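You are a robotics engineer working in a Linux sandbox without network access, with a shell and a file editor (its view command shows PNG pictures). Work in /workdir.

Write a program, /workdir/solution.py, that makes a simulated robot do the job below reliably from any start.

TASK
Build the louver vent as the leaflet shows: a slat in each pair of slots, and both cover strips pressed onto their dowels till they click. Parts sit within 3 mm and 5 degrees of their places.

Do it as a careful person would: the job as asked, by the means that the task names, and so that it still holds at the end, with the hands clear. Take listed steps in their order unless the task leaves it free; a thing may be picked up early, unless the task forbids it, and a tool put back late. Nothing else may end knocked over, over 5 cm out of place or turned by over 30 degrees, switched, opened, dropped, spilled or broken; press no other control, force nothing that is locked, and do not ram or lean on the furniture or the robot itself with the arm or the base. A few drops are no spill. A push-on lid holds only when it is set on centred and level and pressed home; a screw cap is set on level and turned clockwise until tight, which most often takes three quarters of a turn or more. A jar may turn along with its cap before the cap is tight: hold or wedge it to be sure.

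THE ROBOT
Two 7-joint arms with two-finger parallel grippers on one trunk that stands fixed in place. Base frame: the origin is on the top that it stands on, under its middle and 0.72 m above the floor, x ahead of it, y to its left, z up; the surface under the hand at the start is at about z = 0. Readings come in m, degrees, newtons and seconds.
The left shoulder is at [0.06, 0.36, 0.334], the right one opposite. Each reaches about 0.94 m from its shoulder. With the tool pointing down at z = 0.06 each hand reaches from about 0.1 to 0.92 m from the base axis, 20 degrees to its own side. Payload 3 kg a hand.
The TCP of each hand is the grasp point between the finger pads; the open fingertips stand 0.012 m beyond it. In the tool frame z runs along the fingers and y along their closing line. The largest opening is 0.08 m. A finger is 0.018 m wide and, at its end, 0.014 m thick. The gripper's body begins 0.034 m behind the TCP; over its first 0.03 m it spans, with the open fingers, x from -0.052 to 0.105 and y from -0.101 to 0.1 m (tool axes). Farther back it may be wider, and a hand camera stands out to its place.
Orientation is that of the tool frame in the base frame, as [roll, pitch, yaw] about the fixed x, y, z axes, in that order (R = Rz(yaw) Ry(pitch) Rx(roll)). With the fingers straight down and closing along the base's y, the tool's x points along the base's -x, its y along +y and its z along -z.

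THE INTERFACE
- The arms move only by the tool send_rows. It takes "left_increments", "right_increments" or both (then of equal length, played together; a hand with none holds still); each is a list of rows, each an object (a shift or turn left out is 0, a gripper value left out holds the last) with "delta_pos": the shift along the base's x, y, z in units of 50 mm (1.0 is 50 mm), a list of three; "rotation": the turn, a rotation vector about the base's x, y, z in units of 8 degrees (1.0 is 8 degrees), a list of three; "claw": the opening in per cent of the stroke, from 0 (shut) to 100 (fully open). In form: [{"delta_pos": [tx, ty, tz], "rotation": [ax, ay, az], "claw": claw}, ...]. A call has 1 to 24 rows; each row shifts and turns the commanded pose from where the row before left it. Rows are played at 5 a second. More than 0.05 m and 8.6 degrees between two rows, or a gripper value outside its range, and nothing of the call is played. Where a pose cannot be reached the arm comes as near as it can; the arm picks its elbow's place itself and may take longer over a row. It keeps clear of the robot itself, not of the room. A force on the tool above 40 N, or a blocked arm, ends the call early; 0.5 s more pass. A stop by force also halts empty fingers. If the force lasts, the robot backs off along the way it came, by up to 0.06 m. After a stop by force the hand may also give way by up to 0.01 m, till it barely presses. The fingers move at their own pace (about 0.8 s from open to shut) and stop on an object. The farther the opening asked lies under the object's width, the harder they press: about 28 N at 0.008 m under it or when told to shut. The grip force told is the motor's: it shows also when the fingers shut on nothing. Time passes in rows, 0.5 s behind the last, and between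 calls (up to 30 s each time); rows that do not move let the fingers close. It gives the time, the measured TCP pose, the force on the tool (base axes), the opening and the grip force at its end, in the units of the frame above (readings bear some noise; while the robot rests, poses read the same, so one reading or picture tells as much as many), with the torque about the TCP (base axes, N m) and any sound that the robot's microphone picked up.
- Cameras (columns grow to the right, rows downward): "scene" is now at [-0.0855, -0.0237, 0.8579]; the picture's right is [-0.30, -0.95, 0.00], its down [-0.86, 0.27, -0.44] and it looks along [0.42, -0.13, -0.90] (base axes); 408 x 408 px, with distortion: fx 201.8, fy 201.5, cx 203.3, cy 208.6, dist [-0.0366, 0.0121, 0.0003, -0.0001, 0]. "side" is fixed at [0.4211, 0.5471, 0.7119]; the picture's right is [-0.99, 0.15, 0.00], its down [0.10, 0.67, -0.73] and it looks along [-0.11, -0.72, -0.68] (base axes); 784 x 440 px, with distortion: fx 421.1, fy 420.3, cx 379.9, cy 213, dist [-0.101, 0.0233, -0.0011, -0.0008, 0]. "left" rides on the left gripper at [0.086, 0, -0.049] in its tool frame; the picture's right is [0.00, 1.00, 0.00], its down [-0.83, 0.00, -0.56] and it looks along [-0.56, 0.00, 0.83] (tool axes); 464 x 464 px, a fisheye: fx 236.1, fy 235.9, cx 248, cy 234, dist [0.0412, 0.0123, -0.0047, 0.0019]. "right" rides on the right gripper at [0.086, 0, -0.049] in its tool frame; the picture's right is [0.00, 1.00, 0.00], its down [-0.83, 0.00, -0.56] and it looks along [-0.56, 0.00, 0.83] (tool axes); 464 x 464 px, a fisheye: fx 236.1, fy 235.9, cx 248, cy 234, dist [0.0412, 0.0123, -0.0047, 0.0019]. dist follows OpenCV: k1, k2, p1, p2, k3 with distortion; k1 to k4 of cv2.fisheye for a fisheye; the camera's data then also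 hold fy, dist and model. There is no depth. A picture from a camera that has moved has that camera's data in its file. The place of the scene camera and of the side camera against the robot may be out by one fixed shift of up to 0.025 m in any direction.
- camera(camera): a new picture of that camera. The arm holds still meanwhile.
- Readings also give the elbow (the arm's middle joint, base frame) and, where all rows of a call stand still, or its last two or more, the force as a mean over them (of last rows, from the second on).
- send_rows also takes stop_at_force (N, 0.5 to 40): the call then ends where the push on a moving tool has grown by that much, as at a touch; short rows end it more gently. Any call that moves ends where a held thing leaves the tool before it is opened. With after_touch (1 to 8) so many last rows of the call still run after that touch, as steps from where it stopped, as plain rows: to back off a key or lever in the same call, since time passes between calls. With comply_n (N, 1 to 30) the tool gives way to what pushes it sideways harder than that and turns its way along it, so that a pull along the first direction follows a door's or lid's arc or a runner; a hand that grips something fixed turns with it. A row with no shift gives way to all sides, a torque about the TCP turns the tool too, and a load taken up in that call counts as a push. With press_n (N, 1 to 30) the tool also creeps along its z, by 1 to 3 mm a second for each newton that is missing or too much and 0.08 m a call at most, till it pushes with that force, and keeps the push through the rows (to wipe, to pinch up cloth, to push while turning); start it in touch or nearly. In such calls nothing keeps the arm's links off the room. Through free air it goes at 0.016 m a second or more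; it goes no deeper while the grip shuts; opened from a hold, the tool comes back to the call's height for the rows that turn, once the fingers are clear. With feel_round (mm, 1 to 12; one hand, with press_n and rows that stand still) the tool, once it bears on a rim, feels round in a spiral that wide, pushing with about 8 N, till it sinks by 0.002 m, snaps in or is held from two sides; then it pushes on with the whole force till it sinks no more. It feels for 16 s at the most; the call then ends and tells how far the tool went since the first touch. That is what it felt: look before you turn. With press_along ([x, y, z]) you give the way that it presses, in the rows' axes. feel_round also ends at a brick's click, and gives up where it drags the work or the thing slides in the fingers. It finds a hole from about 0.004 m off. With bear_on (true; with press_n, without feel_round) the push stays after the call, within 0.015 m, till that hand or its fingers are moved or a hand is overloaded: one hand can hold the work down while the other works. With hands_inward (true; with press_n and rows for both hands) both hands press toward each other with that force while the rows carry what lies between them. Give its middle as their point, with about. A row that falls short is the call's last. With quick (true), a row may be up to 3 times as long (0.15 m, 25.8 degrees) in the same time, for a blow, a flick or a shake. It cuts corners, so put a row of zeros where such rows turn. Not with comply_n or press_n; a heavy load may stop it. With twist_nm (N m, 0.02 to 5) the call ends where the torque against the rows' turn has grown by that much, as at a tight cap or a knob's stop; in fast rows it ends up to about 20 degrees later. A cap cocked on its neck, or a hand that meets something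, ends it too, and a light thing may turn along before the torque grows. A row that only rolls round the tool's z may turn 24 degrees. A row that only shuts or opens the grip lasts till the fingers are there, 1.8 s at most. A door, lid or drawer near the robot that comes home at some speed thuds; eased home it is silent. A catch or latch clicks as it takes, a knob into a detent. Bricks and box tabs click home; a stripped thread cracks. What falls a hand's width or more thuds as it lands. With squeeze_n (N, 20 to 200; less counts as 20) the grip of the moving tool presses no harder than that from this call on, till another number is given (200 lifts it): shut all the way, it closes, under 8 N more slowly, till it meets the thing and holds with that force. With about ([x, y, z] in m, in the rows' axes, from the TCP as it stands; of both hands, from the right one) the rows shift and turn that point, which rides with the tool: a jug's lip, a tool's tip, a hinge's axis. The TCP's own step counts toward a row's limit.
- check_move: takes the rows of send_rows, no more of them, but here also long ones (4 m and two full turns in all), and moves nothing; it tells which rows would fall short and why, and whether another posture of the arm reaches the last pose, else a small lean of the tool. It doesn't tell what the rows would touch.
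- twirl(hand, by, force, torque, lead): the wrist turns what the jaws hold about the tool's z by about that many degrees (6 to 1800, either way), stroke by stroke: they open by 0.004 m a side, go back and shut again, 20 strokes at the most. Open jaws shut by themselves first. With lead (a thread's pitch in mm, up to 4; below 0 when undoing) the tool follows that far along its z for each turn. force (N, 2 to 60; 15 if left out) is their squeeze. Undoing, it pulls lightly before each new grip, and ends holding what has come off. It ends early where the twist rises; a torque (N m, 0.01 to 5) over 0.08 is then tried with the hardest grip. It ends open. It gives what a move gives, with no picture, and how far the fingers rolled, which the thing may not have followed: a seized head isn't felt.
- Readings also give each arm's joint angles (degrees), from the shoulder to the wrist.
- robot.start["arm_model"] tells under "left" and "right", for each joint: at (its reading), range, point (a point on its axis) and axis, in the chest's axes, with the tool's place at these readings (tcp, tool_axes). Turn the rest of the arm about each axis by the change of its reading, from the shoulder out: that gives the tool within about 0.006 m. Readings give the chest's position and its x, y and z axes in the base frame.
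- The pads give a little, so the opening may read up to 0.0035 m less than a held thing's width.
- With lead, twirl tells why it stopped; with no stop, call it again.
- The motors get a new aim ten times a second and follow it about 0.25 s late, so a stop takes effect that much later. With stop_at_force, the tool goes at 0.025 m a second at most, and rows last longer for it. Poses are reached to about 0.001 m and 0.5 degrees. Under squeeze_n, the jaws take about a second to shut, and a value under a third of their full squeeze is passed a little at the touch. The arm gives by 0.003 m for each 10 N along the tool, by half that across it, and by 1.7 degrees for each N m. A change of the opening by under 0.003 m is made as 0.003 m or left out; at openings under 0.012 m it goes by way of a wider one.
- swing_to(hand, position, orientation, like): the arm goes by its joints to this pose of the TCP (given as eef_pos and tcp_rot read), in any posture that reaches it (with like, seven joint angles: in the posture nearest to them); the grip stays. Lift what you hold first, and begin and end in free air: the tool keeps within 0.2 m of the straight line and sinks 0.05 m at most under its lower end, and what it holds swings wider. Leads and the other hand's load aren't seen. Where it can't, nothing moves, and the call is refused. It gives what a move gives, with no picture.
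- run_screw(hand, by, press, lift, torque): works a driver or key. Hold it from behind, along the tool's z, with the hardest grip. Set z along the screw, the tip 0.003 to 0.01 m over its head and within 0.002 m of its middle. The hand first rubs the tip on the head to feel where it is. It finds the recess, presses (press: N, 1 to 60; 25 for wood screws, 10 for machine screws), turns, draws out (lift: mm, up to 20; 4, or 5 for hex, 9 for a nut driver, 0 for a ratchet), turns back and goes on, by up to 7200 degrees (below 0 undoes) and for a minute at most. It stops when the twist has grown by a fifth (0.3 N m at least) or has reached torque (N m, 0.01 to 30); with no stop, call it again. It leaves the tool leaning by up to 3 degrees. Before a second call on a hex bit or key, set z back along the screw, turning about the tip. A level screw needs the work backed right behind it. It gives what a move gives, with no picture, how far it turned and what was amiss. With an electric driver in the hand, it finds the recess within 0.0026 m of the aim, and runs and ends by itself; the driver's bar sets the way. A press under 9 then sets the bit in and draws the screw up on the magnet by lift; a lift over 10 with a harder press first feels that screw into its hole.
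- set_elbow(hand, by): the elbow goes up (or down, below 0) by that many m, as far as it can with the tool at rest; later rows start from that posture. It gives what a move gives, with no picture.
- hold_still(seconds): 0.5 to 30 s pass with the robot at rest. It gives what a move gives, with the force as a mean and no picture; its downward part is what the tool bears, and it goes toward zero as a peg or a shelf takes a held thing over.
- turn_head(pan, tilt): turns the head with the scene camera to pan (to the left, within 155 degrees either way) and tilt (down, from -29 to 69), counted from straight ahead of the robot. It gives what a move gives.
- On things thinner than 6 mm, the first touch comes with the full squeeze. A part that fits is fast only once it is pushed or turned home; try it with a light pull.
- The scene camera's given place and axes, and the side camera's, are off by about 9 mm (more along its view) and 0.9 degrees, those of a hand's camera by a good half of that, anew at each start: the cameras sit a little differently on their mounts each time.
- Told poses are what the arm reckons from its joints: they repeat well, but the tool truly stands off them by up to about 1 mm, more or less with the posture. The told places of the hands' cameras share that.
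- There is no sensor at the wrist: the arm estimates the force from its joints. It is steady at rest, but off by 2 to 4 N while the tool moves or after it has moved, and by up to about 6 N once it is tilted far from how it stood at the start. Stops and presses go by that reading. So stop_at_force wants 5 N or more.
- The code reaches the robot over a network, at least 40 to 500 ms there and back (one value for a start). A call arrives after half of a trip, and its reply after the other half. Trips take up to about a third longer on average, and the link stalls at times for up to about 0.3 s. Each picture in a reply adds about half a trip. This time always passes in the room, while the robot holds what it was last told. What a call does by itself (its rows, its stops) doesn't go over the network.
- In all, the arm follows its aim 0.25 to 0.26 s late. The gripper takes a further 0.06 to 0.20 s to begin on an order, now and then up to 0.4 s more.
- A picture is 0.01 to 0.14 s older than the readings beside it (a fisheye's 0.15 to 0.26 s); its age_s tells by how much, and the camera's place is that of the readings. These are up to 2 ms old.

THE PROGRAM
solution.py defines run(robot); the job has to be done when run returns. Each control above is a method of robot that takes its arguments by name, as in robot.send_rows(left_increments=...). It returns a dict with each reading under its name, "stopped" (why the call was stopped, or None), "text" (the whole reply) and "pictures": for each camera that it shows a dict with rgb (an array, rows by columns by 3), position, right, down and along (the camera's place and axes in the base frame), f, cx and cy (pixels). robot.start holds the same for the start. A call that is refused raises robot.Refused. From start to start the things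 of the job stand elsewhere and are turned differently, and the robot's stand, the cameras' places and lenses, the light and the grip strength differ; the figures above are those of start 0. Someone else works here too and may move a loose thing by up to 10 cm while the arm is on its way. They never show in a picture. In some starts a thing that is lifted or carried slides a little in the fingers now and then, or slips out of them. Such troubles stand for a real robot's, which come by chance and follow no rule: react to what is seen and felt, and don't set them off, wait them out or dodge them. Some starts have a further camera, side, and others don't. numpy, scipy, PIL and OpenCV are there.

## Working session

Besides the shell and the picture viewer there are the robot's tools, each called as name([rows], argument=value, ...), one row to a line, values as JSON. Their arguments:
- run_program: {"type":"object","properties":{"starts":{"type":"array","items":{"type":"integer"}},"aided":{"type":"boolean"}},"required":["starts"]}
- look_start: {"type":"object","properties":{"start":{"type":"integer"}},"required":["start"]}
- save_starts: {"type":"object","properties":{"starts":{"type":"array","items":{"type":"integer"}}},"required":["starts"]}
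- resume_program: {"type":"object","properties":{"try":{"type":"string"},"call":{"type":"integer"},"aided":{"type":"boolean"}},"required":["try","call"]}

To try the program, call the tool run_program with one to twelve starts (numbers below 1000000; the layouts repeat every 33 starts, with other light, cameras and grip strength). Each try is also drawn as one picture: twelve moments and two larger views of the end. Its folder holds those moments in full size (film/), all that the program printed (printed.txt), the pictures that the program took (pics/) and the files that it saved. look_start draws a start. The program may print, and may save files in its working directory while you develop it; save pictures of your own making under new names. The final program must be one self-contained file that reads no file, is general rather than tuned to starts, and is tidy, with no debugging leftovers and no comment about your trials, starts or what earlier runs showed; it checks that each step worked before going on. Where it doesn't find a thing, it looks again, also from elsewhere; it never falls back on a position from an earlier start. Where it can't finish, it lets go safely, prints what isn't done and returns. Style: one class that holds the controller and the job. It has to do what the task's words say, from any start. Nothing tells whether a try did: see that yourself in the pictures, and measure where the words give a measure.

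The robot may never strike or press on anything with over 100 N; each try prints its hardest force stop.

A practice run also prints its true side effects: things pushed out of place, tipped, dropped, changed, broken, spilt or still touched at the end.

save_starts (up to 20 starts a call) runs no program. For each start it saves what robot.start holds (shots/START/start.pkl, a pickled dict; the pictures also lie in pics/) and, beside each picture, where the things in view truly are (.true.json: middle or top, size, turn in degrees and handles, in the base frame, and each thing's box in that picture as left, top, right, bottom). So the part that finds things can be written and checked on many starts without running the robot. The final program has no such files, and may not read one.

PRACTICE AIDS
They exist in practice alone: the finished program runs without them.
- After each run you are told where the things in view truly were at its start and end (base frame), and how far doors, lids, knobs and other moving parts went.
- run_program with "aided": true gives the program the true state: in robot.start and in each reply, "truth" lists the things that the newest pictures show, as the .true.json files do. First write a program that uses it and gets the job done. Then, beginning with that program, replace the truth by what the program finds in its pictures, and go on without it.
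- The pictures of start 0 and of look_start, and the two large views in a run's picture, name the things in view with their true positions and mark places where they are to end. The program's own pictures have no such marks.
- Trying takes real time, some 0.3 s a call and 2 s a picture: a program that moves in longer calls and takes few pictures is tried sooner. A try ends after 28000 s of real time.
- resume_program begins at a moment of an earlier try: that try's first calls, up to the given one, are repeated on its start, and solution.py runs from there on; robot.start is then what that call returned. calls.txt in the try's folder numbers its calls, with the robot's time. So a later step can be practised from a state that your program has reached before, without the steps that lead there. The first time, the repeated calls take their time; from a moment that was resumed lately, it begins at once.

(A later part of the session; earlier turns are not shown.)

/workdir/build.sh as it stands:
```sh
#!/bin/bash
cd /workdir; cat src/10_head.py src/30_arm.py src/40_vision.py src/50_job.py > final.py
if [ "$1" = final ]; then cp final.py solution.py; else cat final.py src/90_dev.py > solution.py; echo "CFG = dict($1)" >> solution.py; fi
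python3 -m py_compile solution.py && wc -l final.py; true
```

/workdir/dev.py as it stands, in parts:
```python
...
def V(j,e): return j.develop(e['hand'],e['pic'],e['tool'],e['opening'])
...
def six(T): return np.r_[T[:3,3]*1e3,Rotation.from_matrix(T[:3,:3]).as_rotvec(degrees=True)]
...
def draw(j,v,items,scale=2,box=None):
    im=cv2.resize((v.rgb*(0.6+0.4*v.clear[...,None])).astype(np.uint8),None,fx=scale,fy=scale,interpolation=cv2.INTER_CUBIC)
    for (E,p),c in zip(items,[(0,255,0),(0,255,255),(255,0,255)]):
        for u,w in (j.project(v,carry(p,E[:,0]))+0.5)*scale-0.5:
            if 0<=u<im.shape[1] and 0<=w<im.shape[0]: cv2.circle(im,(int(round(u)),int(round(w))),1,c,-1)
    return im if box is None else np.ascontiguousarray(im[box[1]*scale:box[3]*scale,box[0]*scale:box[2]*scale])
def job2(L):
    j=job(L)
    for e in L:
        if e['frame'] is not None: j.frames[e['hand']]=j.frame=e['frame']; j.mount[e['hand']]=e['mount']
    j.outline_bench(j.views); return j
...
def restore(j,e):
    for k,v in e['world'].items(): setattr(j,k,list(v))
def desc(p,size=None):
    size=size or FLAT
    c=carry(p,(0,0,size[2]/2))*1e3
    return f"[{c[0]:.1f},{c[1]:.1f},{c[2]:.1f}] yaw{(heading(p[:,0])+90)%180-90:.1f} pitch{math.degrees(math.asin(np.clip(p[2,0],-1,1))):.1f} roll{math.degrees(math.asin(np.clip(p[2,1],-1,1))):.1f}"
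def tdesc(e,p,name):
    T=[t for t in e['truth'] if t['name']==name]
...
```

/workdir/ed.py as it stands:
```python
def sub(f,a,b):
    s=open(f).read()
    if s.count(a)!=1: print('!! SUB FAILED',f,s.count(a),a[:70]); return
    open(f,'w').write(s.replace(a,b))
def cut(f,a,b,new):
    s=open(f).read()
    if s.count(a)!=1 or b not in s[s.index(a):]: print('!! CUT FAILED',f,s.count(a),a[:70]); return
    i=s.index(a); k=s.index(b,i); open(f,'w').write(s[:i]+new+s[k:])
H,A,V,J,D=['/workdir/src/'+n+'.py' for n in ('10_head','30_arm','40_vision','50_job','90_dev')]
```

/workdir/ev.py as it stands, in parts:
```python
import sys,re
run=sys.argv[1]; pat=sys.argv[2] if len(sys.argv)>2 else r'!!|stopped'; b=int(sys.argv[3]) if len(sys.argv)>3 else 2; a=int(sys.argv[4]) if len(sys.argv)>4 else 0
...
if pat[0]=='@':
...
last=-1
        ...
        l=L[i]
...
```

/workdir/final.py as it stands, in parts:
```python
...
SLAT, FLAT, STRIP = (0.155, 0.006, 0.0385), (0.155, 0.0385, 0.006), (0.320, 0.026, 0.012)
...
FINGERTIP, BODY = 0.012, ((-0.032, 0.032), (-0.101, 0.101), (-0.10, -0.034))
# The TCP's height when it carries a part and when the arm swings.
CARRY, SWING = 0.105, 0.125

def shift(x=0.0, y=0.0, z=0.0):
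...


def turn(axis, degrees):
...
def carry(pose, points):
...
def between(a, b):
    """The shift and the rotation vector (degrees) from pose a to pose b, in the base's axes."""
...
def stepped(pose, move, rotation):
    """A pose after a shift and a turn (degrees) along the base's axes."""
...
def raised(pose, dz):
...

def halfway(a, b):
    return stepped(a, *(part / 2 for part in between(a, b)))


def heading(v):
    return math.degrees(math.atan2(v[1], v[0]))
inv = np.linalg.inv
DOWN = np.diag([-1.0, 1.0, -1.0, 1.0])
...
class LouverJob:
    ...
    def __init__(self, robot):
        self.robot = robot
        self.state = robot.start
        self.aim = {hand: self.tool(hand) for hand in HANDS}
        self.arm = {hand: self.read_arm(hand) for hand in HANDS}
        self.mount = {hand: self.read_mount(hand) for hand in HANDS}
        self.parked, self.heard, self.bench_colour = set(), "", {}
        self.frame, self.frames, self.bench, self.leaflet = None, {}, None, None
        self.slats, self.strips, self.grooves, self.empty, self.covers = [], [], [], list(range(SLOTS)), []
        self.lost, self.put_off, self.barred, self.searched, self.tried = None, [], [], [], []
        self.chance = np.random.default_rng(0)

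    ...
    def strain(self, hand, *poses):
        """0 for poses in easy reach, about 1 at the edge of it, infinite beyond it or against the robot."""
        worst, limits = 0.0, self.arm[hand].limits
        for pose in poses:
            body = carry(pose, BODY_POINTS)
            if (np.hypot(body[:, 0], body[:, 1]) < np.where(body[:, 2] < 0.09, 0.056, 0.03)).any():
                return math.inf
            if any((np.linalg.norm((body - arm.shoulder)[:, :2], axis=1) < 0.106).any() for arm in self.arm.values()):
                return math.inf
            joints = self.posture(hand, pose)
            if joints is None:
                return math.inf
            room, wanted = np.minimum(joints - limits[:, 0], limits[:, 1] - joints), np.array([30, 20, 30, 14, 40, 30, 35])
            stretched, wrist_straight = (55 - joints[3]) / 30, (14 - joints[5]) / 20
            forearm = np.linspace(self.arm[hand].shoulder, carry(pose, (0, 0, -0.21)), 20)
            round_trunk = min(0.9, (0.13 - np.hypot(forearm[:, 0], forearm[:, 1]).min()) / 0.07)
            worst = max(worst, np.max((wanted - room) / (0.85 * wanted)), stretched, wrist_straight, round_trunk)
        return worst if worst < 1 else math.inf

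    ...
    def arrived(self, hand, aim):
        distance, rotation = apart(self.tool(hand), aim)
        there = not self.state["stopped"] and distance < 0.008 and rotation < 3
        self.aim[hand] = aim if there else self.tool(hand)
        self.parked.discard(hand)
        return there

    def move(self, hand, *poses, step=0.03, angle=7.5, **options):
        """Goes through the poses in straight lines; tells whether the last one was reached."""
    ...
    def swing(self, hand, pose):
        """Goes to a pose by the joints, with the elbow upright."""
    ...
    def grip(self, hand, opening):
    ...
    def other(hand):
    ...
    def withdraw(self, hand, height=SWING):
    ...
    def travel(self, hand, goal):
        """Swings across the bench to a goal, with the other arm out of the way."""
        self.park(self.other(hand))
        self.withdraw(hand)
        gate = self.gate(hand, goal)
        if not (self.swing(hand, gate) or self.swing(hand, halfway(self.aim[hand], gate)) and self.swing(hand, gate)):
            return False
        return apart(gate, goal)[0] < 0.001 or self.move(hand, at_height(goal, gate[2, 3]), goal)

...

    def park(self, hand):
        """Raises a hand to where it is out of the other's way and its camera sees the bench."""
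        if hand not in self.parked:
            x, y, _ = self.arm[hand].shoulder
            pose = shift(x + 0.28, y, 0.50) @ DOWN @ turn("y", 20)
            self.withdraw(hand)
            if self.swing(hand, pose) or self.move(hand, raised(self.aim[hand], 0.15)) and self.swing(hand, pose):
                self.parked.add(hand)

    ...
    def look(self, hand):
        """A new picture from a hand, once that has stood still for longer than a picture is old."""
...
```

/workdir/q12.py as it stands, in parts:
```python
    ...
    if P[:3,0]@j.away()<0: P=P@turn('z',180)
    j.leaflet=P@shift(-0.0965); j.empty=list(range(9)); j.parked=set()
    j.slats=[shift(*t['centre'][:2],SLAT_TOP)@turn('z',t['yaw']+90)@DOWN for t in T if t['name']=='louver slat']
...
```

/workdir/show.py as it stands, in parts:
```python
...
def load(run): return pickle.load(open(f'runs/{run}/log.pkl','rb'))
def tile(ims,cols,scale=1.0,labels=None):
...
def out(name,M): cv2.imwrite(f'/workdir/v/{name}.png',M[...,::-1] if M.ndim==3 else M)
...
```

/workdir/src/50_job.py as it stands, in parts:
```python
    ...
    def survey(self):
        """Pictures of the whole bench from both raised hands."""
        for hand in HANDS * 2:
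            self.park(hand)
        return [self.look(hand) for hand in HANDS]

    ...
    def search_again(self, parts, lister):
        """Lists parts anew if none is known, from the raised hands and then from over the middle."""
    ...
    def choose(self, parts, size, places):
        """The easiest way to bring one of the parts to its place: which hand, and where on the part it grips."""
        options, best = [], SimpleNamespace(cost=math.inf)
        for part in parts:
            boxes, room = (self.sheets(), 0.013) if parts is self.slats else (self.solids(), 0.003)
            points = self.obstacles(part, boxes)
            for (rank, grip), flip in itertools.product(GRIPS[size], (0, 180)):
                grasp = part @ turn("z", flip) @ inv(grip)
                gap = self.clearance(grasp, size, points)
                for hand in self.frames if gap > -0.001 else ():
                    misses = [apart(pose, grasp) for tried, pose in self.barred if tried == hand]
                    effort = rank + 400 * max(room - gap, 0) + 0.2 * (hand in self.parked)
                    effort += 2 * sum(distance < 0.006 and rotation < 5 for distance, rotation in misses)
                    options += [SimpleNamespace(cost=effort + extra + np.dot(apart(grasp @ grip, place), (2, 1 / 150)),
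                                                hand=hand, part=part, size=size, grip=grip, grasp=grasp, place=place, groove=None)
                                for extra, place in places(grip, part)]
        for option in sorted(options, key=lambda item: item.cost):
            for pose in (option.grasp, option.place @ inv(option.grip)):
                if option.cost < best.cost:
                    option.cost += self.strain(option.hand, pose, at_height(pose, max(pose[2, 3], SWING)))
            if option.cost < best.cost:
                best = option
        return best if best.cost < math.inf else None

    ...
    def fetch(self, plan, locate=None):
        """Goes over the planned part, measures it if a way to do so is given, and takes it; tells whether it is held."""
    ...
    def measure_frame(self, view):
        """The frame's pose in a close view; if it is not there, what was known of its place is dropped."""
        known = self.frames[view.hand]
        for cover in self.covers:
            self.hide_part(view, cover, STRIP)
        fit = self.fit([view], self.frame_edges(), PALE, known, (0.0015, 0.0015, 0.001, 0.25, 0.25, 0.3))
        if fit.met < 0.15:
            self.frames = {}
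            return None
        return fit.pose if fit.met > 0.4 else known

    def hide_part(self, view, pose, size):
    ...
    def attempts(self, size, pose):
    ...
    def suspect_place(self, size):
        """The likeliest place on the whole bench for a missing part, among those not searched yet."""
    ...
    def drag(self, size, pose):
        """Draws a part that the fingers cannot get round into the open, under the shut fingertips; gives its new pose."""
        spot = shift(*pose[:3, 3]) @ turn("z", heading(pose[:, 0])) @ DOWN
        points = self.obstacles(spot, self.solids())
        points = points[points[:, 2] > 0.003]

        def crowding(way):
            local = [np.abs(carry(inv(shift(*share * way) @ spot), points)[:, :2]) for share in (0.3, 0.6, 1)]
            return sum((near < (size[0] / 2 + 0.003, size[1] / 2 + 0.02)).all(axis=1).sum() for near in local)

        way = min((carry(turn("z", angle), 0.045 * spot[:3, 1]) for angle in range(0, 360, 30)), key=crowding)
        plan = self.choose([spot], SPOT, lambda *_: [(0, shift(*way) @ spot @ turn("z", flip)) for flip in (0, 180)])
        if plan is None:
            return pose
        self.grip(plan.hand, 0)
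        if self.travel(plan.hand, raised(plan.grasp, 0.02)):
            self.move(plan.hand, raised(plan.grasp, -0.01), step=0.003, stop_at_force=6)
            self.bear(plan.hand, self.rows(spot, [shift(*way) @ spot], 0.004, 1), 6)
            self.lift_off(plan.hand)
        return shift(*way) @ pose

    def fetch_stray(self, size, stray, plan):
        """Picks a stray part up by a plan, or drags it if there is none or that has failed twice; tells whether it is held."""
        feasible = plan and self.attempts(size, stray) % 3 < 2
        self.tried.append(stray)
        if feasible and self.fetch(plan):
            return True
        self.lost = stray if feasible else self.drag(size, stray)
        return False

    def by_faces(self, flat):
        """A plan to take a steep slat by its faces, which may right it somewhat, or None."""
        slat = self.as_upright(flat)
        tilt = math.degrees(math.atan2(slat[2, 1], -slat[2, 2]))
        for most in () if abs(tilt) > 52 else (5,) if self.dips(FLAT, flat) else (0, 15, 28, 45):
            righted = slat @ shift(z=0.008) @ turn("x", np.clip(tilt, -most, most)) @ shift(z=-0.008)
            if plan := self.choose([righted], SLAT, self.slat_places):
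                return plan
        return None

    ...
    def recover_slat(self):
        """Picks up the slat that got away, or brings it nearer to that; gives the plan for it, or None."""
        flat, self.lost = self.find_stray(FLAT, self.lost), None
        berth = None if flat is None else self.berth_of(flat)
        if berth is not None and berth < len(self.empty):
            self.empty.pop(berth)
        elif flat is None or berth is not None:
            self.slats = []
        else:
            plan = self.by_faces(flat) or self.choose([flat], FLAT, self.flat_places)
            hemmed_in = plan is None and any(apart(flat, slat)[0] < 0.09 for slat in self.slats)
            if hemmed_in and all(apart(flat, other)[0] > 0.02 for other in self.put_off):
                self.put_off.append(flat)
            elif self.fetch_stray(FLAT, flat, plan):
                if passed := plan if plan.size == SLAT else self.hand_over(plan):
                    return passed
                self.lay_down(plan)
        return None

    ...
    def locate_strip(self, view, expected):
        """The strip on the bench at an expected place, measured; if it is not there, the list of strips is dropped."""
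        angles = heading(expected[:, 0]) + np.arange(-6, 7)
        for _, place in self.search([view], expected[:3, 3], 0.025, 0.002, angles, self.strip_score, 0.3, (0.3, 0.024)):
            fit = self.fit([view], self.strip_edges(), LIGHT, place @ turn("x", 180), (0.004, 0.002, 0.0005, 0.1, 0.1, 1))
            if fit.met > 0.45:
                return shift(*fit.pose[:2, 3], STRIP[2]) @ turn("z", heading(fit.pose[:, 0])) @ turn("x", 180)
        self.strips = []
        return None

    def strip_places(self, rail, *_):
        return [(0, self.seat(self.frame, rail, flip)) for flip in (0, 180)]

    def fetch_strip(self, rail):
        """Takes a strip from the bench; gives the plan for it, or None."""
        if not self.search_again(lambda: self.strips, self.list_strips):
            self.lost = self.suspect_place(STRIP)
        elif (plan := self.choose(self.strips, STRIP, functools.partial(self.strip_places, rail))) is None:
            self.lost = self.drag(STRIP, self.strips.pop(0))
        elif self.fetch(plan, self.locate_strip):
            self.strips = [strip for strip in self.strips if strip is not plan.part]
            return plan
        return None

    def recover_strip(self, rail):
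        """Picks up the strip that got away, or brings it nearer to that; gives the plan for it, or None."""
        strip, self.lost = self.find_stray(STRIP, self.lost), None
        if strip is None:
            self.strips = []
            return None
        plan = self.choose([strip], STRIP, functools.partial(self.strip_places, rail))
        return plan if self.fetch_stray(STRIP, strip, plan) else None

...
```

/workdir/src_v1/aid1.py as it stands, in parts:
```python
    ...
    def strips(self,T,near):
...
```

```bash
cd /workdir; python3 ev.py 033_start15 @930-1000 | cut -c1-250 | head -70; python3 q14.py
```

```text
931.0 move<press_strip<build_strips r [478,20.6,64.3] [179.7,0,-90.1] F=[0.5,0.8,0.5] o=0.0 q=[42,29,0,123,0,28,-48] 
932.4 move<press_strip<build_strips r [477.8,20.6,61.4] [179.7,0,-90.1] F=[0.1,-0.6,1.9] o=0.0 q=[42,29,0,123,0,28,-48] ["stopped in row 4 (right hand): the force on the tool changed by as much as was asked; the commanded pose now
934.8 bear<press_strip<build_strips r [477.8,20.6,61.1] [179.9,0.1,-90.1] F=[-2.3,-2,16] o=0.0 q=[42,29,0,123,0,28,-48] 
937.2 bear<press_strip<build_strips r [477.8,20.6,61] [180,0.2,-90.1] F=[-2.2,-1.7,23.8] o=0.0 q=[42,29,0,123,0,28,-48] 
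939.6 bear<press_strip<build_strips r [477.4,20.2,60.3] [-179.9,0.2,-90.1] F=[-1.7,-2.4,29.9] o=0.0 q=[42,29,0,123,0,27,-48] ['heard: snap']
940.4 move<lift_off<press_strip r [474.4,18,75.8] [179.6,-0.4,-90.1] F=[0.5,1.1,-1.1] o=0.0 q=[42,27,0,124,0,30,-47] 
941.7 grip<fetch<fetch_strip r [474.5,18.1,75.8] [179.6,-0.3,-90.1] F=[0.4,1.2,-1.3] o=0.0339 q=[42,27,0,124,0,30,-47] 
943.3 move<withdraw<travel r [395.6,18.7,125.6] [179.8,-0.3,-90.1] F=[2.9,0.5,-1.4] o=0.0339 q=[46,13,3,136,-1,31,-40] 
947.8 swing<travel<fetch r [112,160.6,124.6] [179.8,0.1,105.8] F=[0.9,1.2,0.8] o=0.0339 q=[80,16,5,133,-3,32,-200] 
949.0 move<travel<fetch r [112.2,160.9,91.2] [179.8,0.2,105.8] F=[0.4,-0.8,-0.3] o=0.0339 q=[79,20,5,132,-4,27,-199] ["right hand out of reach,approached as far as the arm can: row 3 (row 3: the arm would meet the robot's body; sh
!! travel x
949.9 grip<fetch<fetch_strip r [112.2,160.9,91.3] [179.8,0.1,105.8] F=[0.2,-0.9,-0.1] o=0.0339 q=[79,20,5,132,-4,27,-199] 
951.1 move<withdraw<travel r [112.6,160.5,125.3] [179.8,0.1,105.7] F=[-0.2,0.9,-1.5] o=0.0339 q=[78,16,6,133,-3,32,-199] 
952.2 swing<travel<fetch r [166.1,160.3,124.6] [-179.9,10,105.9] F=[0.8,-0.4,-0.7] o=0.0339 q=[79,20,1,124,-6,45,-202] 
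953.0 move<travel<fetch r [143.2,160.5,125] [179.9,9.9,105.9] F=[2.7,0.2,0] o=0.0339 q=[80,19,2,125,-7,45,-199] ['right hand out of reach,approached as far as the arm can: row 1 (row 1: the arm would meet the other arm; short by 0
!! travel x
954.0 grip<fetch<fetch_strip r [143.3,160.5,125] [-180,9.9,105.9] F=[3,0.4,0] o=0.0339 q=[80,19,2,125,-7,45,-199] 
955.2 move<withdraw<travel r [178.9,160.3,124.8] [-179.9,9.9,106] F=[0.6,1,-1.4] o=0.0339 q=[77,20,1,124,-7,45,-202] 
!! swing failed right [0.107 0.18 0.125]
!! ['it found no way there; nothing moved']
956.2 swing<travel<fetch r [142.6,170.5,124.8] [179.7,4.9,105.8] F=[1.1,-0.1,-1.5] o=0.0339 q=[78,19,4,127,-6,39,-200] 
!! swing failed right [0.107 0.18 0.125]
!! ['it found no way there; nothing moved']
!! travel x
957.2 grip<fetch<fetch_strip r [142.8,170.3,124.6] [179.8,4.9,105.8] F=[1,0.2,-1.4] o=0.0339 q=[78,19,4,127,-5,39,-200] 
!! swing failed right [0.148 0.18 0.125]
!! ['it found no way there; nothing moved']
!! swing failed right [0.145 0.175 0.125]
!! ['it found no way there; nothing moved']
!! travel x
958.4 grip<fetch<fetch_strip r [142.8,170.3,124.6] [179.8,4.9,105.8] F=[1.1,0.1,-1.5] o=0.0339 q=[78,19,4,127,-5,39,-200] 
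959.3 swing<travel<fetch r [133,194.4,124.3] [-179.9,0.2,105.8] F=[1.2,-0.6,-0.2] o=0.0339 q=[77,20,6,125,-3,35,-201] 
960.1 move<travel<fetch r [128.7,193.9,124.6] [-179.9,0.1,105.9] F=[1.2,1.1,-0.5] o=0.0339 q=[77,20,6,126,-4,34,-201] ['right hand out of reach,approached as far as the arm can: row 1 (row 1: the arm would meet the other arm; shor
!! travel x
961.1 grip<fetch<fetch_strip r [128.8,193.9,124.5] [-179.9,0.1,105.8] F=[1.3,0.8,-0.5] o=0.0339 q=[77,20,6,126,-3,34,-201] 
!! swing failed right [0.133 0.194 0.125]
!! ['it found no way there; nothing moved']
!! swing failed right [0.131 0.194 0.125]
!! ['it found no way there; nothing moved']
!! travel x
962.2 grip<fetch<fetch_strip r [128.8,193.9,124.5] [-179.9,0.1,105.9] F=[1.3,0.8,-0.6] o=0.0339 q=[77,20,6,126,-3,34,-201] 
!! swing failed right [0.118 0.209 0.125]
!! ['it found no way there; nothing moved']
!! swing failed right [0.123 0.201 0.125]
!! ['it found no way there; nothing moved']
!! travel x
963.4 grip<fetch<fetch_strip r [128.8,193.9,124.6] [-179.9,0.1,105.8] F=[1.3,1,-0.6] o=0.0339 q=[77,20,6,126,-3,34,-201] 
!! swing failed right [0.118 0.209 0.125]
!! ['it found no way there; nothing moved']
!! swing failed right [0.123 0.201 0.125]
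!! ['it found no way there; nothing moved']
!! travel x
964.6 grip<fetch<fetch_strip r [128.8,193.9,124.5] [-179.9,0.1,105.8] F=[1.1,1,-0.7] o=0.0339 q=[77,20,6,126,-3,34,-201] 
965.6 swing<travel<fetch r [112.1,161.2,124.8] [180,0,105.8] F=[1.4,1,-1.1] o=0.0339 q=[80,16,4,133,-2,32,-200] 
966.8 move<travel<fetch r [112.3,160.5,91.6] [-179.9,0.1,105.8] F=[1.3,-0.1,-0.2] o=0.0339 q=[80,20,4,132,-3,28,-199] ["right hand out of reach,approached as far as the arm can: row 3 (row 3: the arm would meet the robot's body; s
!! travel x
967.8 grip<fetch<fetch_strip r [112.2,160.4,91.6] [-179.9,0.1,105.9] F=[1.6,-0.1,0.1] o=0.0339 q=[80,20,4,132,-3,28,-199] 
969.0 move<withdraw<travel r [112.1,160,125] [-179.9,0.1,105.8] F=[2.8,0.3,0] o=0.0339 q=[78,16,6,133,-3,32,-200] 
970.1 swing<travel<fetch r [167.2,160.4,125.1] [-179.8,10,105.9] F=[-0.1,1.2,0.2] o=0.0339 q=[79,20,1,124,-6,46,-202] 
970.9 move<travel<fetch r [143.4,160.3,125.4] [-179.9,10,105.9] F=[2.3,0.6,-0.2] o=0.0339 q=[80,19,2,125,-6,45,-199] ['right hand out of reach,approached as far as the arm can: row 1 (row 1: the arm would meet the other arm; short
!! travel x
971.9 grip<fetch<fetch_strip r [143.7,160.3,125.3] [-179.9,10,106] F=[2.4,0.7,-0.3] o=0.0339 q=[80,19,2,125,-6,45,-199] 
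973.1 move<withdraw<travel r [179.1,160,124.9] [-179.8,10,106] F=[0.1,2.4,0.6] o=0.0339 q=[77,20,1,124,-7,46,-203] 
!! swing failed right [0.107 0.18 0.125]
!! ['it found no way there; nothing moved']
974.1 swing<travel<fetch r [143.1,170.6,125.2] [179.9,5.2,105.8] F=[1.7,-0.8,0.5] o=0.0339 q=[78,19,4,126,-5,40,-200] 
!! swing failed right [0.107 0.18 0.125]
!! ['it found no way there; nothing moved']
!! travel x
975.2 grip<fetch<fetch_strip r [142.7,170.6,125.2] [180,5.3,105.8] F=[2,-0.7,0.4] o=0.0339 q=[78,19,4,126,-5,40,-200] 
present ['[126.3,112.5,6.0] yaw-74.0 pitch0.0 roll0.0']
0.0 180 [112. 161.  14.] pitch 0 gap 6 [ inf 0.93] [[0.3, 9.0], [9.0, 0.1]]
0.4 180 [112. 161.  15.] pitch -10 gap 6 [ inf 0.78] [[0.4, 1.0], [0.9, 0.4]]
0.3 180 [107. 180.  14.] pitch 0 gap 6 [ inf 0.91] [[0.3, 9.0], [9.0, 0.2]]
0.7 180 [107. 180.  15.] pitch -10 gap 6 [ inf 0.76] [[0.4, 0.9], [0.9, 0.4]]
0.5 180 [103. 194.  14.] pitch 0 gap 6 [ inf 0.89] [[0.4, 9.0], [9.0, 0.2]]
0.9 180 [103. 194.  15.] pitch -10 gap 6 [ inf 0.75] [[0.4, 0.9], [0.9, 0.4]]
0.8 180 [ 99. 209.  14.] pitch 0 gap 6 [ inf 0.87] [[0.4, 9.0], [9.0, 0.3]]
1.1 180 [ 99. 209.  15.] pitch -10 gap 6 [ inf 0.75] [[0.4, 0.9], [0.9, 0.4]]
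[[-164.  164.]
 [ -99.   99.]
 [-164.  164.]
 [   6.  174.]
 [-164.  164.]
 [ -33.  179.]
 [-209.  119.]] [[0.06 0.36 0.33]
 [0.06 0.36 0.33]
 [0.1  0.35 0.65]
 [0.18 0.32 0.63]
 [0.55 0.2  0.56]
 [0.55 0.2  0.56]
 [0.63 0.18 0.45]] [ 0.06 -0.36  0.33]
```

```bash
cd /workdir; cat > e4.py <<'E'
from ed import *
sub(H,'''def halfway(a, b):
    return stepped(a, *(part / 2 for part in between(a, b)))


''','')
sub(H,'''# The TCP's height when it carries a part and when the arm swings.
CARRY, SWING = 0.105, 0.125''','''# The TCP's height when it carries a part, when the arm swings, when it surveys the bench and when it waits.
CARRY, SWING, SURVEY, PARK = 0.105, 0.125, 0.50, 0.66''')
sub(A,'''self.parked, self.heard, self.bench_colour = set(), "", {}''','''self.parked, self.heard, self.bench_colour = {}, "", {}''')
sub(A,'self.parked.discard(hand)','self.parked.pop(hand, None)')
sub(A,'''        if not (self.swing(hand, gate) or self.swing(hand, halfway(self.aim[hand], gate)) and self.swing(hand, gate)):
            return False
''','''        if not self.swing(hand, gate):
            return False
''')
cut(A,'    def park(self, hand):','                self.parked.add(hand)','''    def park(self, hand, height=PARK):
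        """Raises a hand in front of its shoulder, out of the other's way."""
        if self.parked.get(hand) != height:
            x, y, _ = self.arm[hand].shoulder
            pose = shift(x + 0.28, y, height) @ DOWN @ turn("y", 20)
            self.withdraw(hand)
            if self.swing(hand, pose) or self.move(hand, raised(self.aim[hand], 0.15)) and self.swing(hand, pose):
''')
sub(A,'self.parked.add(hand)','self.parked[hand] = height')
sub(A,'''            worst = max(worst, np.max((wanted - room) / (0.85 * wanted)), stretched, wrist_straight, round_trunk)
''','''            near_other = (0.25 - np.linalg.norm((forearm[-1] - self.arm[self.other(hand)].shoulder)[:2])) / 0.06
            worst = max(worst, np.max((wanted - room) / (0.85 * wanted)), stretched, wrist_straight, round_trunk, near_other)
''')
sub(J,'''            self.park(hand)
        return [self.look(hand)''','''            self.park(hand, SURVEY)
        return [self.look(hand)''')
sub(J,'''effort += 2 * sum(distance < 0.006 and rotation < 5 for distance, rotation in misses)''','''effort += sum(2 * (distance < 0.006 and rotation < 5) + 0.4 * (distance < 0.08) for distance, rotation in misses)''')
sub(J,'''        points = points[points[:, 2] > 0.003]

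        def crowding(way):
            local = [np.abs(carry(inv(shift(*share * way) @ spot), points)[:, :2]) for share in (0.3, 0.6, 1)]
            return sum((near < (size[0] / 2 + 0.003, size[1] / 2 + 0.02)).all(axis=1).sum() for near in local)
''','''        points, robot = points[points[:, 2] > 0.003], np.array([(0, 0), *(arm.shoulder[:2] for arm in self.arm.values())])

        def crowding(way):
            local = [np.abs(carry(inv(shift(*share * way) @ spot), points)[:, :2]) for share in (0.3, 0.6, 1)]
            nearness = np.sum(np.linalg.norm(robot - (spot[:3, 3] + way)[:2], axis=1) ** -2)
            return nearness + sum((near < (size[0] / 2 + 0.003, size[1] / 2 + 0.02)).all(axis=1).sum() for near in local)
''')
sub(J,'''        self.grip(plan.hand, 0)
        if self.travel(plan.hand, raised(plan.grasp, 0.02)):''','''        self.barred.append((plan.hand, plan.grasp))
        self.grip(plan.hand, 0)
        if self.travel(plan.hand, raised(plan.grasp, 0.02)):''')
cut(J,'    def fetch_stray(self','    def by_faces','''    def fetch_or_drag(self, size, part, plan, locate=None):
        """Picks a lying part up by a plan, or drags it if there is none or that has failed twice; tells whether it is held."""
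        feasible = plan and self.attempts(size, part) % 3 < 2
        self.tried.append(part)
        if feasible and self.fetch(plan, locate):
            return True
        self.lost = part if feasible else self.drag(size, part)
        return False

''')
sub(J,'elif self.fetch_stray(FLAT, flat, plan):','elif self.fetch_or_drag(FLAT, flat, plan):')
sub(J,'self.fetch_stray(STRIP, strip, plan)','self.fetch_or_drag(STRIP, strip, plan)')
cut(J,'    def fetch_strip(self','    def recover_strip','''    def fetch_strip(self, rail):
        """Takes a strip from the bench; gives the plan for it, or None. Failing, it lists them anew or looks round, by turns."""
        if not self.search_again(lambda: self.strips, self.list_strips):
            self.lost = self.suspect_place(STRIP)
            return None
        plan = self.choose(self.strips, STRIP, functools.partial(self.strip_places, rail))
        strip = plan.part if plan else self.strips[0]
        self.strips = [other for other in self.strips if other is not strip]
        if self.fetch_or_drag(STRIP, strip, plan, self.locate_strip):
            return plan
        if len(self.tried) % 2:
            self.strips, self.lost = [], None
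        return None

''')
sub(J,'''"""The strip on the bench at an expected place, measured; if it is not there, the list of strips is dropped."""''','''"""The strip on the bench at an expected place, measured, or None."""''')
sub(J,'''        self.strips = []
        return None

    def strip_places''','''        return None

    def strip_places''')
E
python3 e4.py; grep -n 'parked' src/*.py q12.py res.py | cut -c1-160; sed -i 's/j.parked=set()/j.parked={}/' q12.py
cat > q18.py <<'E'
from dev import *
L=load('033_start15'); j=job2(L); e=L[-1]; restore(j,e)
s=min(j.strips,key=lambda p:p[0,3]); j.strips=[s]
print(j.choose([s],STRIP,functools.partial(j.strip_places,1)))
j.strips=[]
j.grip=lambda *a:None; j.travel=lambda h,p:print('travel',h,six(p),j.strain(h,p))
p=j.drag(STRIP,s); print(desc(s,STRIP),desc(p,STRIP))
for rail in (1,-1):
    pl=j.choose([p],STRIP,functools.partial(j.strip_places,rail)); print(pl and (pl.hand,pl.cost,six(pl.grasp)))
E
python3 q18.py
```

```text
src/30_arm.py:12:        self.parked, self.heard, self.bench_colour = {}, "", {}
src/30_arm.py:119:        self.parked.pop(hand, None)
src/30_arm.py:228:        if self.parked.get(hand) != height:
src/30_arm.py:233:                self.parked[hand] = height
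src/50_job.py:153:                    effort = rank + 400 * max(room - gap, 0) + 0.2 * (hand in self.parked)
src/50_job.py:279:        hand = min(self.frames, key=lambda h: sum(min(self.strain(h, pose), 3) for pose in poses) + (h in self.parked))
src/aid1.py:5:        if hand!='scene': self.send(hand,[{}]) if hand not in self.parked else None
q12.py:11:    j.leaflet=P@shift(-0.0965); j.empty=list(range(9)); j.parked=set()
q12.py:24:        c.append(f"{plan.hand[0]}{plan.cost:.1f}"+(f"!{gap*1e3:.0f}" if gap<0.02 else '')); j.slats=[p for p in j.slats if p is not plan.part]; j.empt
namespace(cost=np.float64(2.755880166432983), hand='right', part=array([[ 0.28, -0.96,  0.  ,  0.13],
       [-0.96, -0.28,  0.  ,  0.11],
       [ 0.  ,  0.  , -1.  ,  0.01],
       [ 0.  ,  0.  ,  0.  ,  1.  ]]), size=(0.32, 0.026, 0.012), grip=array([[ 1.  ,  0.  ,  0.  , -0.05],
       [ 0.  ,  1.  ,  0.  ,  0.  ],
       [ 0.  ,  0.  ,  1.  ,  0.  ],
       [ 0.  ,  0.  ,  0.  ,  1.  ]]), grasp=array([[-0.28,  0.96,  0.  ,  0.11],
       [ 0.96,  0.28,  0.  ,  0.16],
       [ 0.  ,  0.  , -1.  ,  0.01],
       [ 0.  ,  0.  ,  0.  ,  1.  ]]), place=array([[-0.  , -1.  , -0.  ,  0.48],
       [-1.  ,  0.  ,  0.  ,  0.02],
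       [-0.  ,  0.  , -1.  ,  0.05],
       [ 0.  ,  0.  ,  0.  ,  1.  ]]), groove=None)
travel right [ 126.27  112.47   44.    143.75 -108.33    0.  ] 0.29330201676187545
[126.3,112.5,6.0] yaw-74.0 pitch0.0 roll0.0 [169.5,124.9,6.0] yaw-74.0 pitch0.0 roll0.0
('right', np.float64(1.310824007718327), array([ 188.82,   57.59,   13.5 ,  143.75, -108.33,    0.  ]))
('right', np.float64(1.1257852494424692), array([ 183.31,   76.81,   13.5 ,  143.75, -108.33,    0.  ]))
```

```bash
cd /workdir; python3 - <<'E'
from dev import *
D=pickle.load(open('entered.pkl','rb'))
for d in sorted(D,key=lambda d:-d['excess'])[:36]:
    print(d['run'],d['k'],f"ex {d['excess']:.1f} short {d['short']:.1f} |F| {np.linalg.norm(d['F']):.1f}",d['F'],six(d['grip']).round())
print()
for d in sorted([d for d in D if d['excess']<5],key=lambda d:-d['short'])[:12]:
    print(d['run'],d['k'],f"ex {d['excess']:.1f} short {d['short']:.1f} |F| {np.linalg.norm(d['F']):.1f}",d['F'])
print(np.percentile([np.linalg.norm(d['F']) for d in D if d['excess']<5],[50,90,99,100]))
E
```

```text
029_start10 33 ex 76.0 short -1.0 |F| 13.4 [-5.0, -4.3, 11.7] [ 19.   1.   5.  -0. -18.   0.]
021_start3 69 ex 70.4 short -1.0 |F| 4.5 [1.1, -3.0, 3.2] [ 17.   0.   2.   0. -18.  -0.]
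029_start10 108 ex 70.0 short -1.0 |F| 2.2 [-0.9, -1.8, 0.9] [ 19.   0.   4.  -0. -18.   0.]
029_start10 39 ex 68.3 short -1.0 |F| 4.0 [-2.1, -2.5, 2.3] [ 0.  0. -3. -0.  0.  0.]
029_start10 114 ex 65.9 short -1.0 |F| 3.3 [-1.0, -1.8, 2.6] [ 0.  0. -2. -0.  0.  0.]
022_start10 29 ex 31.4 short -1.0 |F| 3.9 [-1.4, -3.1, 1.9] [-1.  0. -4. -0. -1.  0.]
033_start22 56 ex 12.2 short -1.0 |F| 3.0 [0.5, 1.9, 2.3] [-4.  0.  3. -0.  5. -0.]
033_start24 15 ex 10.9 short -1.0 |F| 3.2 [0.5, -2.1, 2.3] [-3.  0.  2.  0.  5.  0.]
033_start15 83 ex 9.9 short -1.0 |F| 3.0 [2.5, -0.4, 1.7] [-3.  1.  3. -0.  5. -0.]
022_start1 24 ex 6.9 short -1.0 |F| 10.1 [1.6, -2.2, 9.7] [ 1.  0. -3.  0. -0. -0.]
029_start10 90 ex 6.7 short -1.0 |F| 13.7 [-0.8, -6.0, 12.3] [ 1.  0. -3. -0.  0.  0.]
033_start15 63 ex 6.4 short -1.0 |F| 12.9 [-6.3, -4.1, 10.5] [-0.  0. -5. -0.  1.  0.]
032_start17 36 ex 6.2 short -1.0 |F| 7.1 [-1.0, -3.9, 5.8] [-0.  0.  1.  0.  0.  0.]
032_start11 44 ex 3.9 short -1.0 |F| 1.8 [1.2, 0.7, 1.1] [10. -0.  2. -0. -6.  0.]
032_start8 12 ex 2.9 short -1.0 |F| 5.9 [-1.8, -3.6, 4.3] [ 1. -1.  2.  0. -0. -0.]
033_start25 46 ex 2.8 short -1.0 |F| 4.9 [0.9, -3.3, 3.5] [ 18.   0.   5.  -0. -19.  -0.]
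032_start11 20 ex 2.7 short -1.0 |F| 3.9 [-0.6, -0.9, 3.7] [-0. -0. -3.  0.  0.  0.]
022_start1 26 ex 1.9 short -1.0 |F| 5.7 [0.6, -1.6, 5.4] [ 1.  0. -5.  0.  0. -0.]
032_start17 28 ex 1.9 short -1.0 |F| 1.2 [1.0, -0.7, 0.1] [ 1.  0. -2. -0.  0.  0.]
032_start6 28 ex 1.9 short -1.0 |F| 5.0 [-0.6, -4.3, 2.5] [-0.  0. -2. -0.  0.  0.]
032_start61 19 ex 1.9 short -1.0 |F| 2.4 [0.7, -0.5, -2.2] [-0.  0. -2. -0.  0.  0.]
033_start18 18 ex 1.9 short -1.0 |F| 5.6 [1.2, -3.1, 4.5] [-0.  0. -2. -0. -0. -0.]
033_start25 14 ex 1.9 short -1.0 |F| 1.3 [-0.4, -1.2, -0.4] [ 0. -1. -2.  0.  0. -0.]
033_start25 18 ex 1.9 short -1.0 |F| 1.4 [0.6, -0.6, -1.1] [-1. -1. -2.  0.  0. -0.]
033_start25 26 ex 1.9 short -1.0 |F| 2.4 [-1.0, 1.7, 1.3] [ 0. -1. -2.  0.  0. -0.]
021_start1 16 ex 1.7 short -1.0 |F| 3.7 [2.8, -1.8, 1.6] [ 1.  0. -2.  0. -1. -0.]
032_start2 36 ex 1.7 short -1.0 |F| 1.4 [-0.8, 1.0, 0.5] [10.  0. -1.  0. -5. -0.]
032_start6 41 ex 1.7 short -1.0 |F| 1.8 [0.3, -1.7, 0.3] [-0.  0. -3. -0.  0.  0.]
032_start61 15 ex 1.7 short -1.0 |F| 2.7 [0.4, -1.5, -2.2] [-0.  0. -3. -0.  0.  0.]
032_start61 31 ex 1.7 short -1.0 |F| 3.7 [2.6, -0.4, -2.6] [ 0. -0. -3.  0.  0.  0.]
033_start15 47 ex 1.7 short -1.0 |F| 4.1 [3.2, -0.2, -2.5] [-1. -0. -3.  0. -0.  0.]
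032_start11 32 ex 1.4 short -1.0 |F| 2.1 [1.3, 0.1, -1.6] [10. -0. -1. -0. -5.  0.]
032_start14 71 ex 1.4 short -1.0 |F| 2.3 [0.9, -2.1, -0.3] [10.  0. -1. -0. -6.  0.]
032_start14 83 ex 1.4 short -1.0 |F| 4.8 [0.8, -4.3, 2.0] [10.  0. -2. -0. -5.  0.]
032_start2 40 ex 1.4 short -1.0 |F| 5.0 [-2.3, 0.4, 4.4] [10.  0. -1.  0. -5. -0.]
033_start18 52 ex 1.4 short -1.0 |F| 5.1 [2.2, -3.9, 2.5] [10. -0. -2.  0. -6. -0.]

020_start1 12 ex 0.7 short -1.0 |F| 4.5 [2.0, -3.0, 2.7]
020_start1 16 ex -0.1 short -1.0 |F| 3.0 [1.5, -2.1, 1.5]
021_start1 12 ex -0.3 short -1.0 |F| 3.2 [0.4, -1.7, 2.7]
021_start1 16 ex 1.7 short -1.0 |F| 3.7 [2.8, -1.8, 1.6]
021_start1 26 ex 0.9 short -1.0 |F| 4.1 [3.4, -0.4, 2.3]
021_start1 30 ex -0.3 short -1.0 |F| 3.2 [2.2, -2.3, 0.3]
021_start3 30 ex -0.4 short -1.0 |F| 5.3 [4.3, -1.6, 2.6]
021_start3 34 ex -0.1 short -1.0 |F| 3.5 [3.5, -0.2, 0.1]
021_start3 49 ex 0.8 short -1.0 |F| 1.5 [0.2, -0.8, 1.2]
021_start3 53 ex 0.9 short -1.0 |F| 4.0 [3.7, -0.7, -1.4]
022_start1 12 ex 0.7 short -1.0 |F| 3.3 [1.0, -0.4, 3.1]
022_start1 16 ex 0.7 short -1.0 |F| 2.8 [1.5, -1.0, 2.2]
[2.96 5.23 6.69 7.02]
```

```bash
cd /workdir; for a in 033_start22:56 033_start24:15 033_start15:83; do r=${a%%:*}; k=${a##*:}; echo "== $a"; python3 ev.py $r "look#$k entered" 22 6 | cut -c1-170; done
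```

```text
== 033_start22:56
407.6 move<sweep<<genexpr> l [393.6,-186.8,105.5] [-150.1,-0.3,-0.7] F=[0.6,-0.6,-1.7] o=0.0053 q=[66,49,-5,77,-10,81,-114] 
409.2 move<sweep<<genexpr> l [395.1,-65,104.8] [-150.1,-0.2,-0.5] F=[-0.1,-0.8,-1.3] o=0.0053 q=[64,31,-8,108,-13,66,-116] 
410.0 move<bring<insert_slat l [394.3,-65.9,85.6] [-150,-0.2,-0.6] F=[0.3,-0.1,-0.1] o=0.0053 q=[64,34,-8,108,-14,65,-115] 
410.8 look#54 present left
 fit n=112 met=0.66 [-0.7 0. 1.4] [-0.1 0.1 0.1]
 fit n=112 met=0.68 [-0.1 -0. 0.2] [-0. 0.1 0. ]
 fit n=112 met=0.66 [-0.7 0. 1.4] [-0.1 0.1 0.1]
412.7 move<present<insert_slat l [399.4,-70.3,92.4] [-147.6,4.7,2.1] F=[-0.3,-1,-0.6] o=0.0053 q=[63,37,-8,102,-9,72,-119] 
413.5 look#55 present left
 fit n=112 met=0.87 [ 0. -0.1 -0.2] [0. 0.1 0. ]
 fit n=112 met=0.87 [-0. -0. -0.] [0. 0. 0.]
 end_shift [-3.9 -0. -0.7]
 fit n=390 met=0.95 [0.1 0.2 0.2] [ 0.1 -0. 0.1]
414.9 move<settle<insert_slat l [399.5,-76.1,77.4] [-147.7,4.7,2.6] F=[1.4,-1.3,0.7] o=0.0053 q=[63,39,-8,100,-8,72,-118] 
416.1 move<settle<insert_slat l [399.3,-76.2,77.3] [-147.7,4.2,2.6] F=[0.8,-1.3,-0.3] o=0.0053 q=[63,39,-8,100,-9,71,-118] 
417.3 move<settle<insert_slat l [398.5,-76,76.3] [-147.7,4.2,2.6] F=[2.1,-0.3,-0.4] o=0.0053 q=[63,39,-8,100,-9,71,-118] 
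418.4 move<settle<insert_slat l [399.4,-76.6,77.1] [-148.2,4.7,2.6] F=[1,0.1,-0.8] o=0.0053 q=[63,39,-8,100,-8,71,-118] 
419.8 move<insert_slat<build_slats l [399.4,-68.6,65.4] [-148.1,4.5,2.6] F=[0.7,1.5,2.4] o=0.0053 q=[62,39,-8,102,-9,69,-118] 
 entered: short [ 0.1 0.3 -0.1]
420.6 look#56 entered left
 fit n=112 met=0.68 [ 0.1 0. -0.2] [ 0. 0. -0.2]
 fit n=112 met=0.72 [ 0. 0. -0.1] [-0. 0. -0.]
 end_shift [ 0.1 -0.3 -0.4]
422.3 grip<insert_slat<build_slats l [399.4,-68.7,65.4] [-148.1,4.6,2.7] F=[1.9,1.6,0.9] o=0.0122 q=[62,39,-8,102,-9,69,-118] 
423.1 insert_slat<build_slats<run l [399.4,-68.7,65.4] [-148.1,4.6,2.7] F=[2,1.3,0.7] o=0.0122 q=[62,39,-8,102,-9,69,-118] 
424.3 move<insert_slat<build_slats l [399,-81.3,86] [-148.1,4.6,2.7] F=[-0.3,-0.3,0.1] o=0.0122 q=[63,38,-7,99,-9,72,-118] 
== 033_start24:15
73.8 grip<take<fetch l [343.7,-277.7,47.3] [-180,0,-172.9] F=[-0.8,-0.3,0.4] o=0.0055 q=[66,48,1,90,-1,42,74] 
75.5 move<take<fetch l [343.5,-277.6,67.4] [-180,0,-172.9] F=[-0.6,-0.7,-1.8] o=0.0055 q=[65,46,1,90,-1,44,74] 
76.8 move<withdraw<bring l [343.6,-277.4,104.9] [-180,0,-172.9] F=[-0.7,0,-1.3] o=0.0055 q=[65,42,1,91,-1,47,74] 
78.4 move<sweep<<genexpr> l [445.2,-172.7,105.2] [150,-0.3,179.9] F=[0.2,-0.8,0.2] o=0.0055 q=[62,52,-6,72,-11,83,62] 
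79.3 move<bring<insert_slat l [445.6,-173.4,86] [150,-0.2,179.9] F=[-0.6,-0.2,0.9] o=0.0055 q=[62,54,-5,71,-11,81,62] 
80.2 look#13 present left
 fit n=112 met=0.68 [-0.2 0.2 -0.9] [-0. 0.3 0.2]
 fit n=112 met=0.68 [-0.1 -0. 0.2] [ 0. 0.2 -0. ]
 fit n=112 met=0.68 [-0.2 0.2 -0.9] [-0. 0.3 0.2]
82.4 move<present<insert_slat l [434.7,-176,90.1] [149.9,4,177.9] F=[-0.7,0.8,0.5] o=0.0055 q=[65,51,-6,76,-14,78,65] 
83.3 look#14 present left
 fit n=112 met=0.59 [-0.2 -0. 0.3] [-0. -0. 0.]
 fit n=112 met=0.58 [0. 0. 0.] [-0. -0. -0.]
 fit n=112 met=0.59 [-0.2 -0. 0.3] [-0. -0. 0.]
 end_shift [-3.2 0.5 -2.5]
85.7 move<settle<insert_slat l [442.5,-180.1,75.5] [148.9,4.4,177.3] F=[-0.2,-0.6,0.7] o=0.0055 q=[65,54,-7,72,-14,79,64] 
87.0 move<settle<insert_slat l [441.9,-179.6,75.1] [148.9,4.4,177.3] F=[-0.6,0.1,-0.3] o=0.0055 q=[65,54,-7,73,-14,78,64] 
88.4 move<insert_slat<build_slats l [442,-173.3,65.1] [149,4.1,177.6] F=[0.2,-2.2,2.3] o=0.0055 q=[64,54,-7,74,-14,77,65] 
 entered: short [-0.6 0.7 -1.7]
89.3 look#15 entered left
 fit n=112 met=0.83 [-0.3 0. -0.1] [ 0. -0. 0.]
 fit n=112 met=0.84 [-0. -0. 0.1] [0. 0. 0.]
 end_shift [-0.3 0. -0. ]
91.1 grip<insert_slat<build_slats l [441.7,-172.8,63] [148.9,4.1,177.5] F=[-0.7,-1.1,-1.9] o=0.0125 q=[64,54,-7,74,-14,77,65] 
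92.0 insert_slat<build_slats<run l [441.8,-172.8,63.1] [149,4.1,177.5] F=[-0.9,-1.3,-1.8] o=0.0125 q=[64,54,-7,74,-14,77,65] 
93.3 move<insert_slat<build_slats l [441.1,-185,84] [148.9,4.1,177.5] F=[0.7,0.1,-0.5] o=0.0125 q=[65,54,-6,71,-14,80,64] 
== 033_start15:83
638.2 move<sweep<<genexpr> r [395,231.4,105.4] [150.2,0.2,-179.9] F=[1.1,1.5,-0.9] o=0.0053 q=[63,35,-1,110,59,16,8] 
641.1 move<sweep<<genexpr> r [394.2,18.2,104.7] [150.1,0.1,-179.9] F=[0.4,1.8,-1] o=0.0053 q=[46,16,5,139,84,17,-30] 
642.1 move<bring<insert_slat r [394.8,18.1,85.8] [150.1,0.1,-179.9] F=[-0.2,-0.4,-1.9] o=0.0053 q=[45,19,5,137,88,17,-35] 
642.9 look#81 present right
 fit n=112 met=0.71 [-0.4 0.4 -0.6] [-0. -0. 0.2]
 fit n=112 met=0.66 [-0. 0.1 0.7] [-0.1 -0.1 -0. ]
 fit n=112 met=0.71 [-0.4 0.4 -0.6] [-0. -0. 0.2]
644.6 move<present<insert_slat r [388.8,11.8,90.6] [149.1,4.4,177.2] F=[-0.3,1.1,-1.5] o=0.0053 q=[46,18,6,137,104,13,-48] 
645.4 look#82 present right
 fit n=112 met=0.73 [-0. 0. 0.] [-0. -0. -0.]
 fit n=112 met=0.75 [-0. -0. 0.] [-0. -0. 0.]
 end_shift [-3.6 0.7 -1.1]
 fit n=390 met=0.84 [-0.2 -0.4 -0. ] [-0.2 -0. 0.1]
646.8 move<settle<insert_slat r [390.9,9.5,76.2] [149.1,4.4,177.3] F=[-0.2,2.2,0.9] o=0.0053 q=[46,20,6,136,107,13,-52] 
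648.0 move<settle<insert_slat r [391.1,9.5,76.3] [149.1,3.9,177.7] F=[0.4,0.2,0.1] o=0.0053 q=[46,20,6,136,105,14,-51] 
649.2 move<settle<insert_slat r [391.1,9.3,76.5] [149.1,4.4,177.2] F=[1.1,1,0.5] o=0.0053 q=[46,20,6,136,107,13,-52] 
650.4 move<settle<insert_slat r [390.9,9.6,76] [148.8,4.1,177.3] F=[0.4,-0.1,-0.9] o=0.0053 q=[46,20,6,136,107,14,-52] 
651.8 move<insert_slat<build_slats r [391.7,16.3,65] [148.9,3.9,177.5] F=[2.1,-0.1,2] o=0.0053 q=[46,22,6,134,108,14,-53] 
 entered: short [-0.5 -0.1 -0.8]
652.6 look#83 entered right
 fit n=112 met=0.98 [-0.4 -0.1 -0.6] [ 0. -0. -0.]
 fit n=112 met=0.98 [ 0. 0. -0.1] [ 0. -0. -0.]
 end_shift [-0.4 -0.1 -0.6]
653.8 grip<insert_slat<build_slats r [390.9,15.9,64.7] [148.9,3.9,177.4] F=[0.3,0.8,-1.4] o=0.0126 q=[46,22,6,134,109,14,-54] 
654.5 insert_slat<build_slats<run r [391.1,16.3,64.7] [148.9,3.9,177.4] F=[1.3,-0.8,-0.9] o=0.0129 q=[46,22,6,134,109,14,-54] 
655.7 move<insert_slat<build_slats r [390.5,4.6,84.6] [148.8,3.9,177.5] F=[0,1.7,-1.2] o=0.0123 q=[45,18,6,138,104,14,-49] 
```

```bash
cd /workdir; cat > q19.py <<'E'
from dev import *
ims=[]
for a in sys.argv[1:]:
    run,k=a.split(':'); k=int(k); L=load(run); j=job2(L); e=L[k]; v=V(j,e)
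    F=[f for f in e['fits'] if len(f[0])==112]
    E,p0,_,_=F[0]; p1=F[1][2]; b=max(F[1::2],key=lambda f:f[3])
    print(a,'slot',e['world']['empty'][0],f"{F[1][3]:.2f} {b[3]:.2f}",'prior',six(inv(e['tool'])@p0).round(1),'plain',six(inv(e['tool'])@p1).round(1),'best',six(inv(e['tool'])@b[2]).round(1),'\n   ',desc(p1,SLAT),'|',desc(b[2],SLAT),'|',tdesc(e,e['tool'][:3,3],'louver slat'))
    ims.append(draw(j,v,[],3,(195,150,305,400))); ims.append(draw(j,v,[(F[1][0],p1),(b[0],b[2])],3,(195,150,305,400)))
out('a',tile(ims,6))
E
python3 q19.py 033_start22:54 033_start24:13 033_start15:81
```

```text
033_start22:54 slot 2 0.68 0.90 prior [ 0. -0. -3.  0.  0.  0.] plain [-0.8 -0.  -1.4 -0.1  0.2  0.1] best [-3.5  0.3  3.7 -0.1  5.2 -0.3] 
    [393.8,-56.8,70.2] yaw-0.8 pitch0.3 roll-29.9 | [392.8,-54.6,65.7] yaw-2.9 pitch4.8 roll-29.9 | [394, -57, 72] yaw-90.0 tilt30 z[53, 90]
033_start24:13 slot 0 0.68 0.83 prior [ 0. -0. -3. -0. -0. -0.] plain [-0.3  0.2 -3.7 -0.   0.6  0.2] best [-8.   0.2  0.2  0.   4.6  0.1] 
    [445.4,-165.2,72.3] yaw-0.0 pitch0.9 roll30.0 | [451.8,-163.2,69.0] yaw2.1 pitch4.3 roll30.0 | [446, -165, 72] yaw-90.0 tilt29 z[53, 90]
033_start15:81 slot 5 0.66 0.80 prior [ 0.  0. -3. -0. -0. -0.] plain [-0.4  0.5 -2.9 -0.1 -0.2  0.1] best [-3.3  0.6  2.7 -0.1  5.1  0. ] 
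    [395.3,26.5,71.9] yaw-0.1 pitch-0.2 roll30.0 | [396.4,29.4,67.1] yaw2.7 pitch4.4 roll30.0 | [395, 26, 72] yaw90.0 tilt30 z[53, 90]
```

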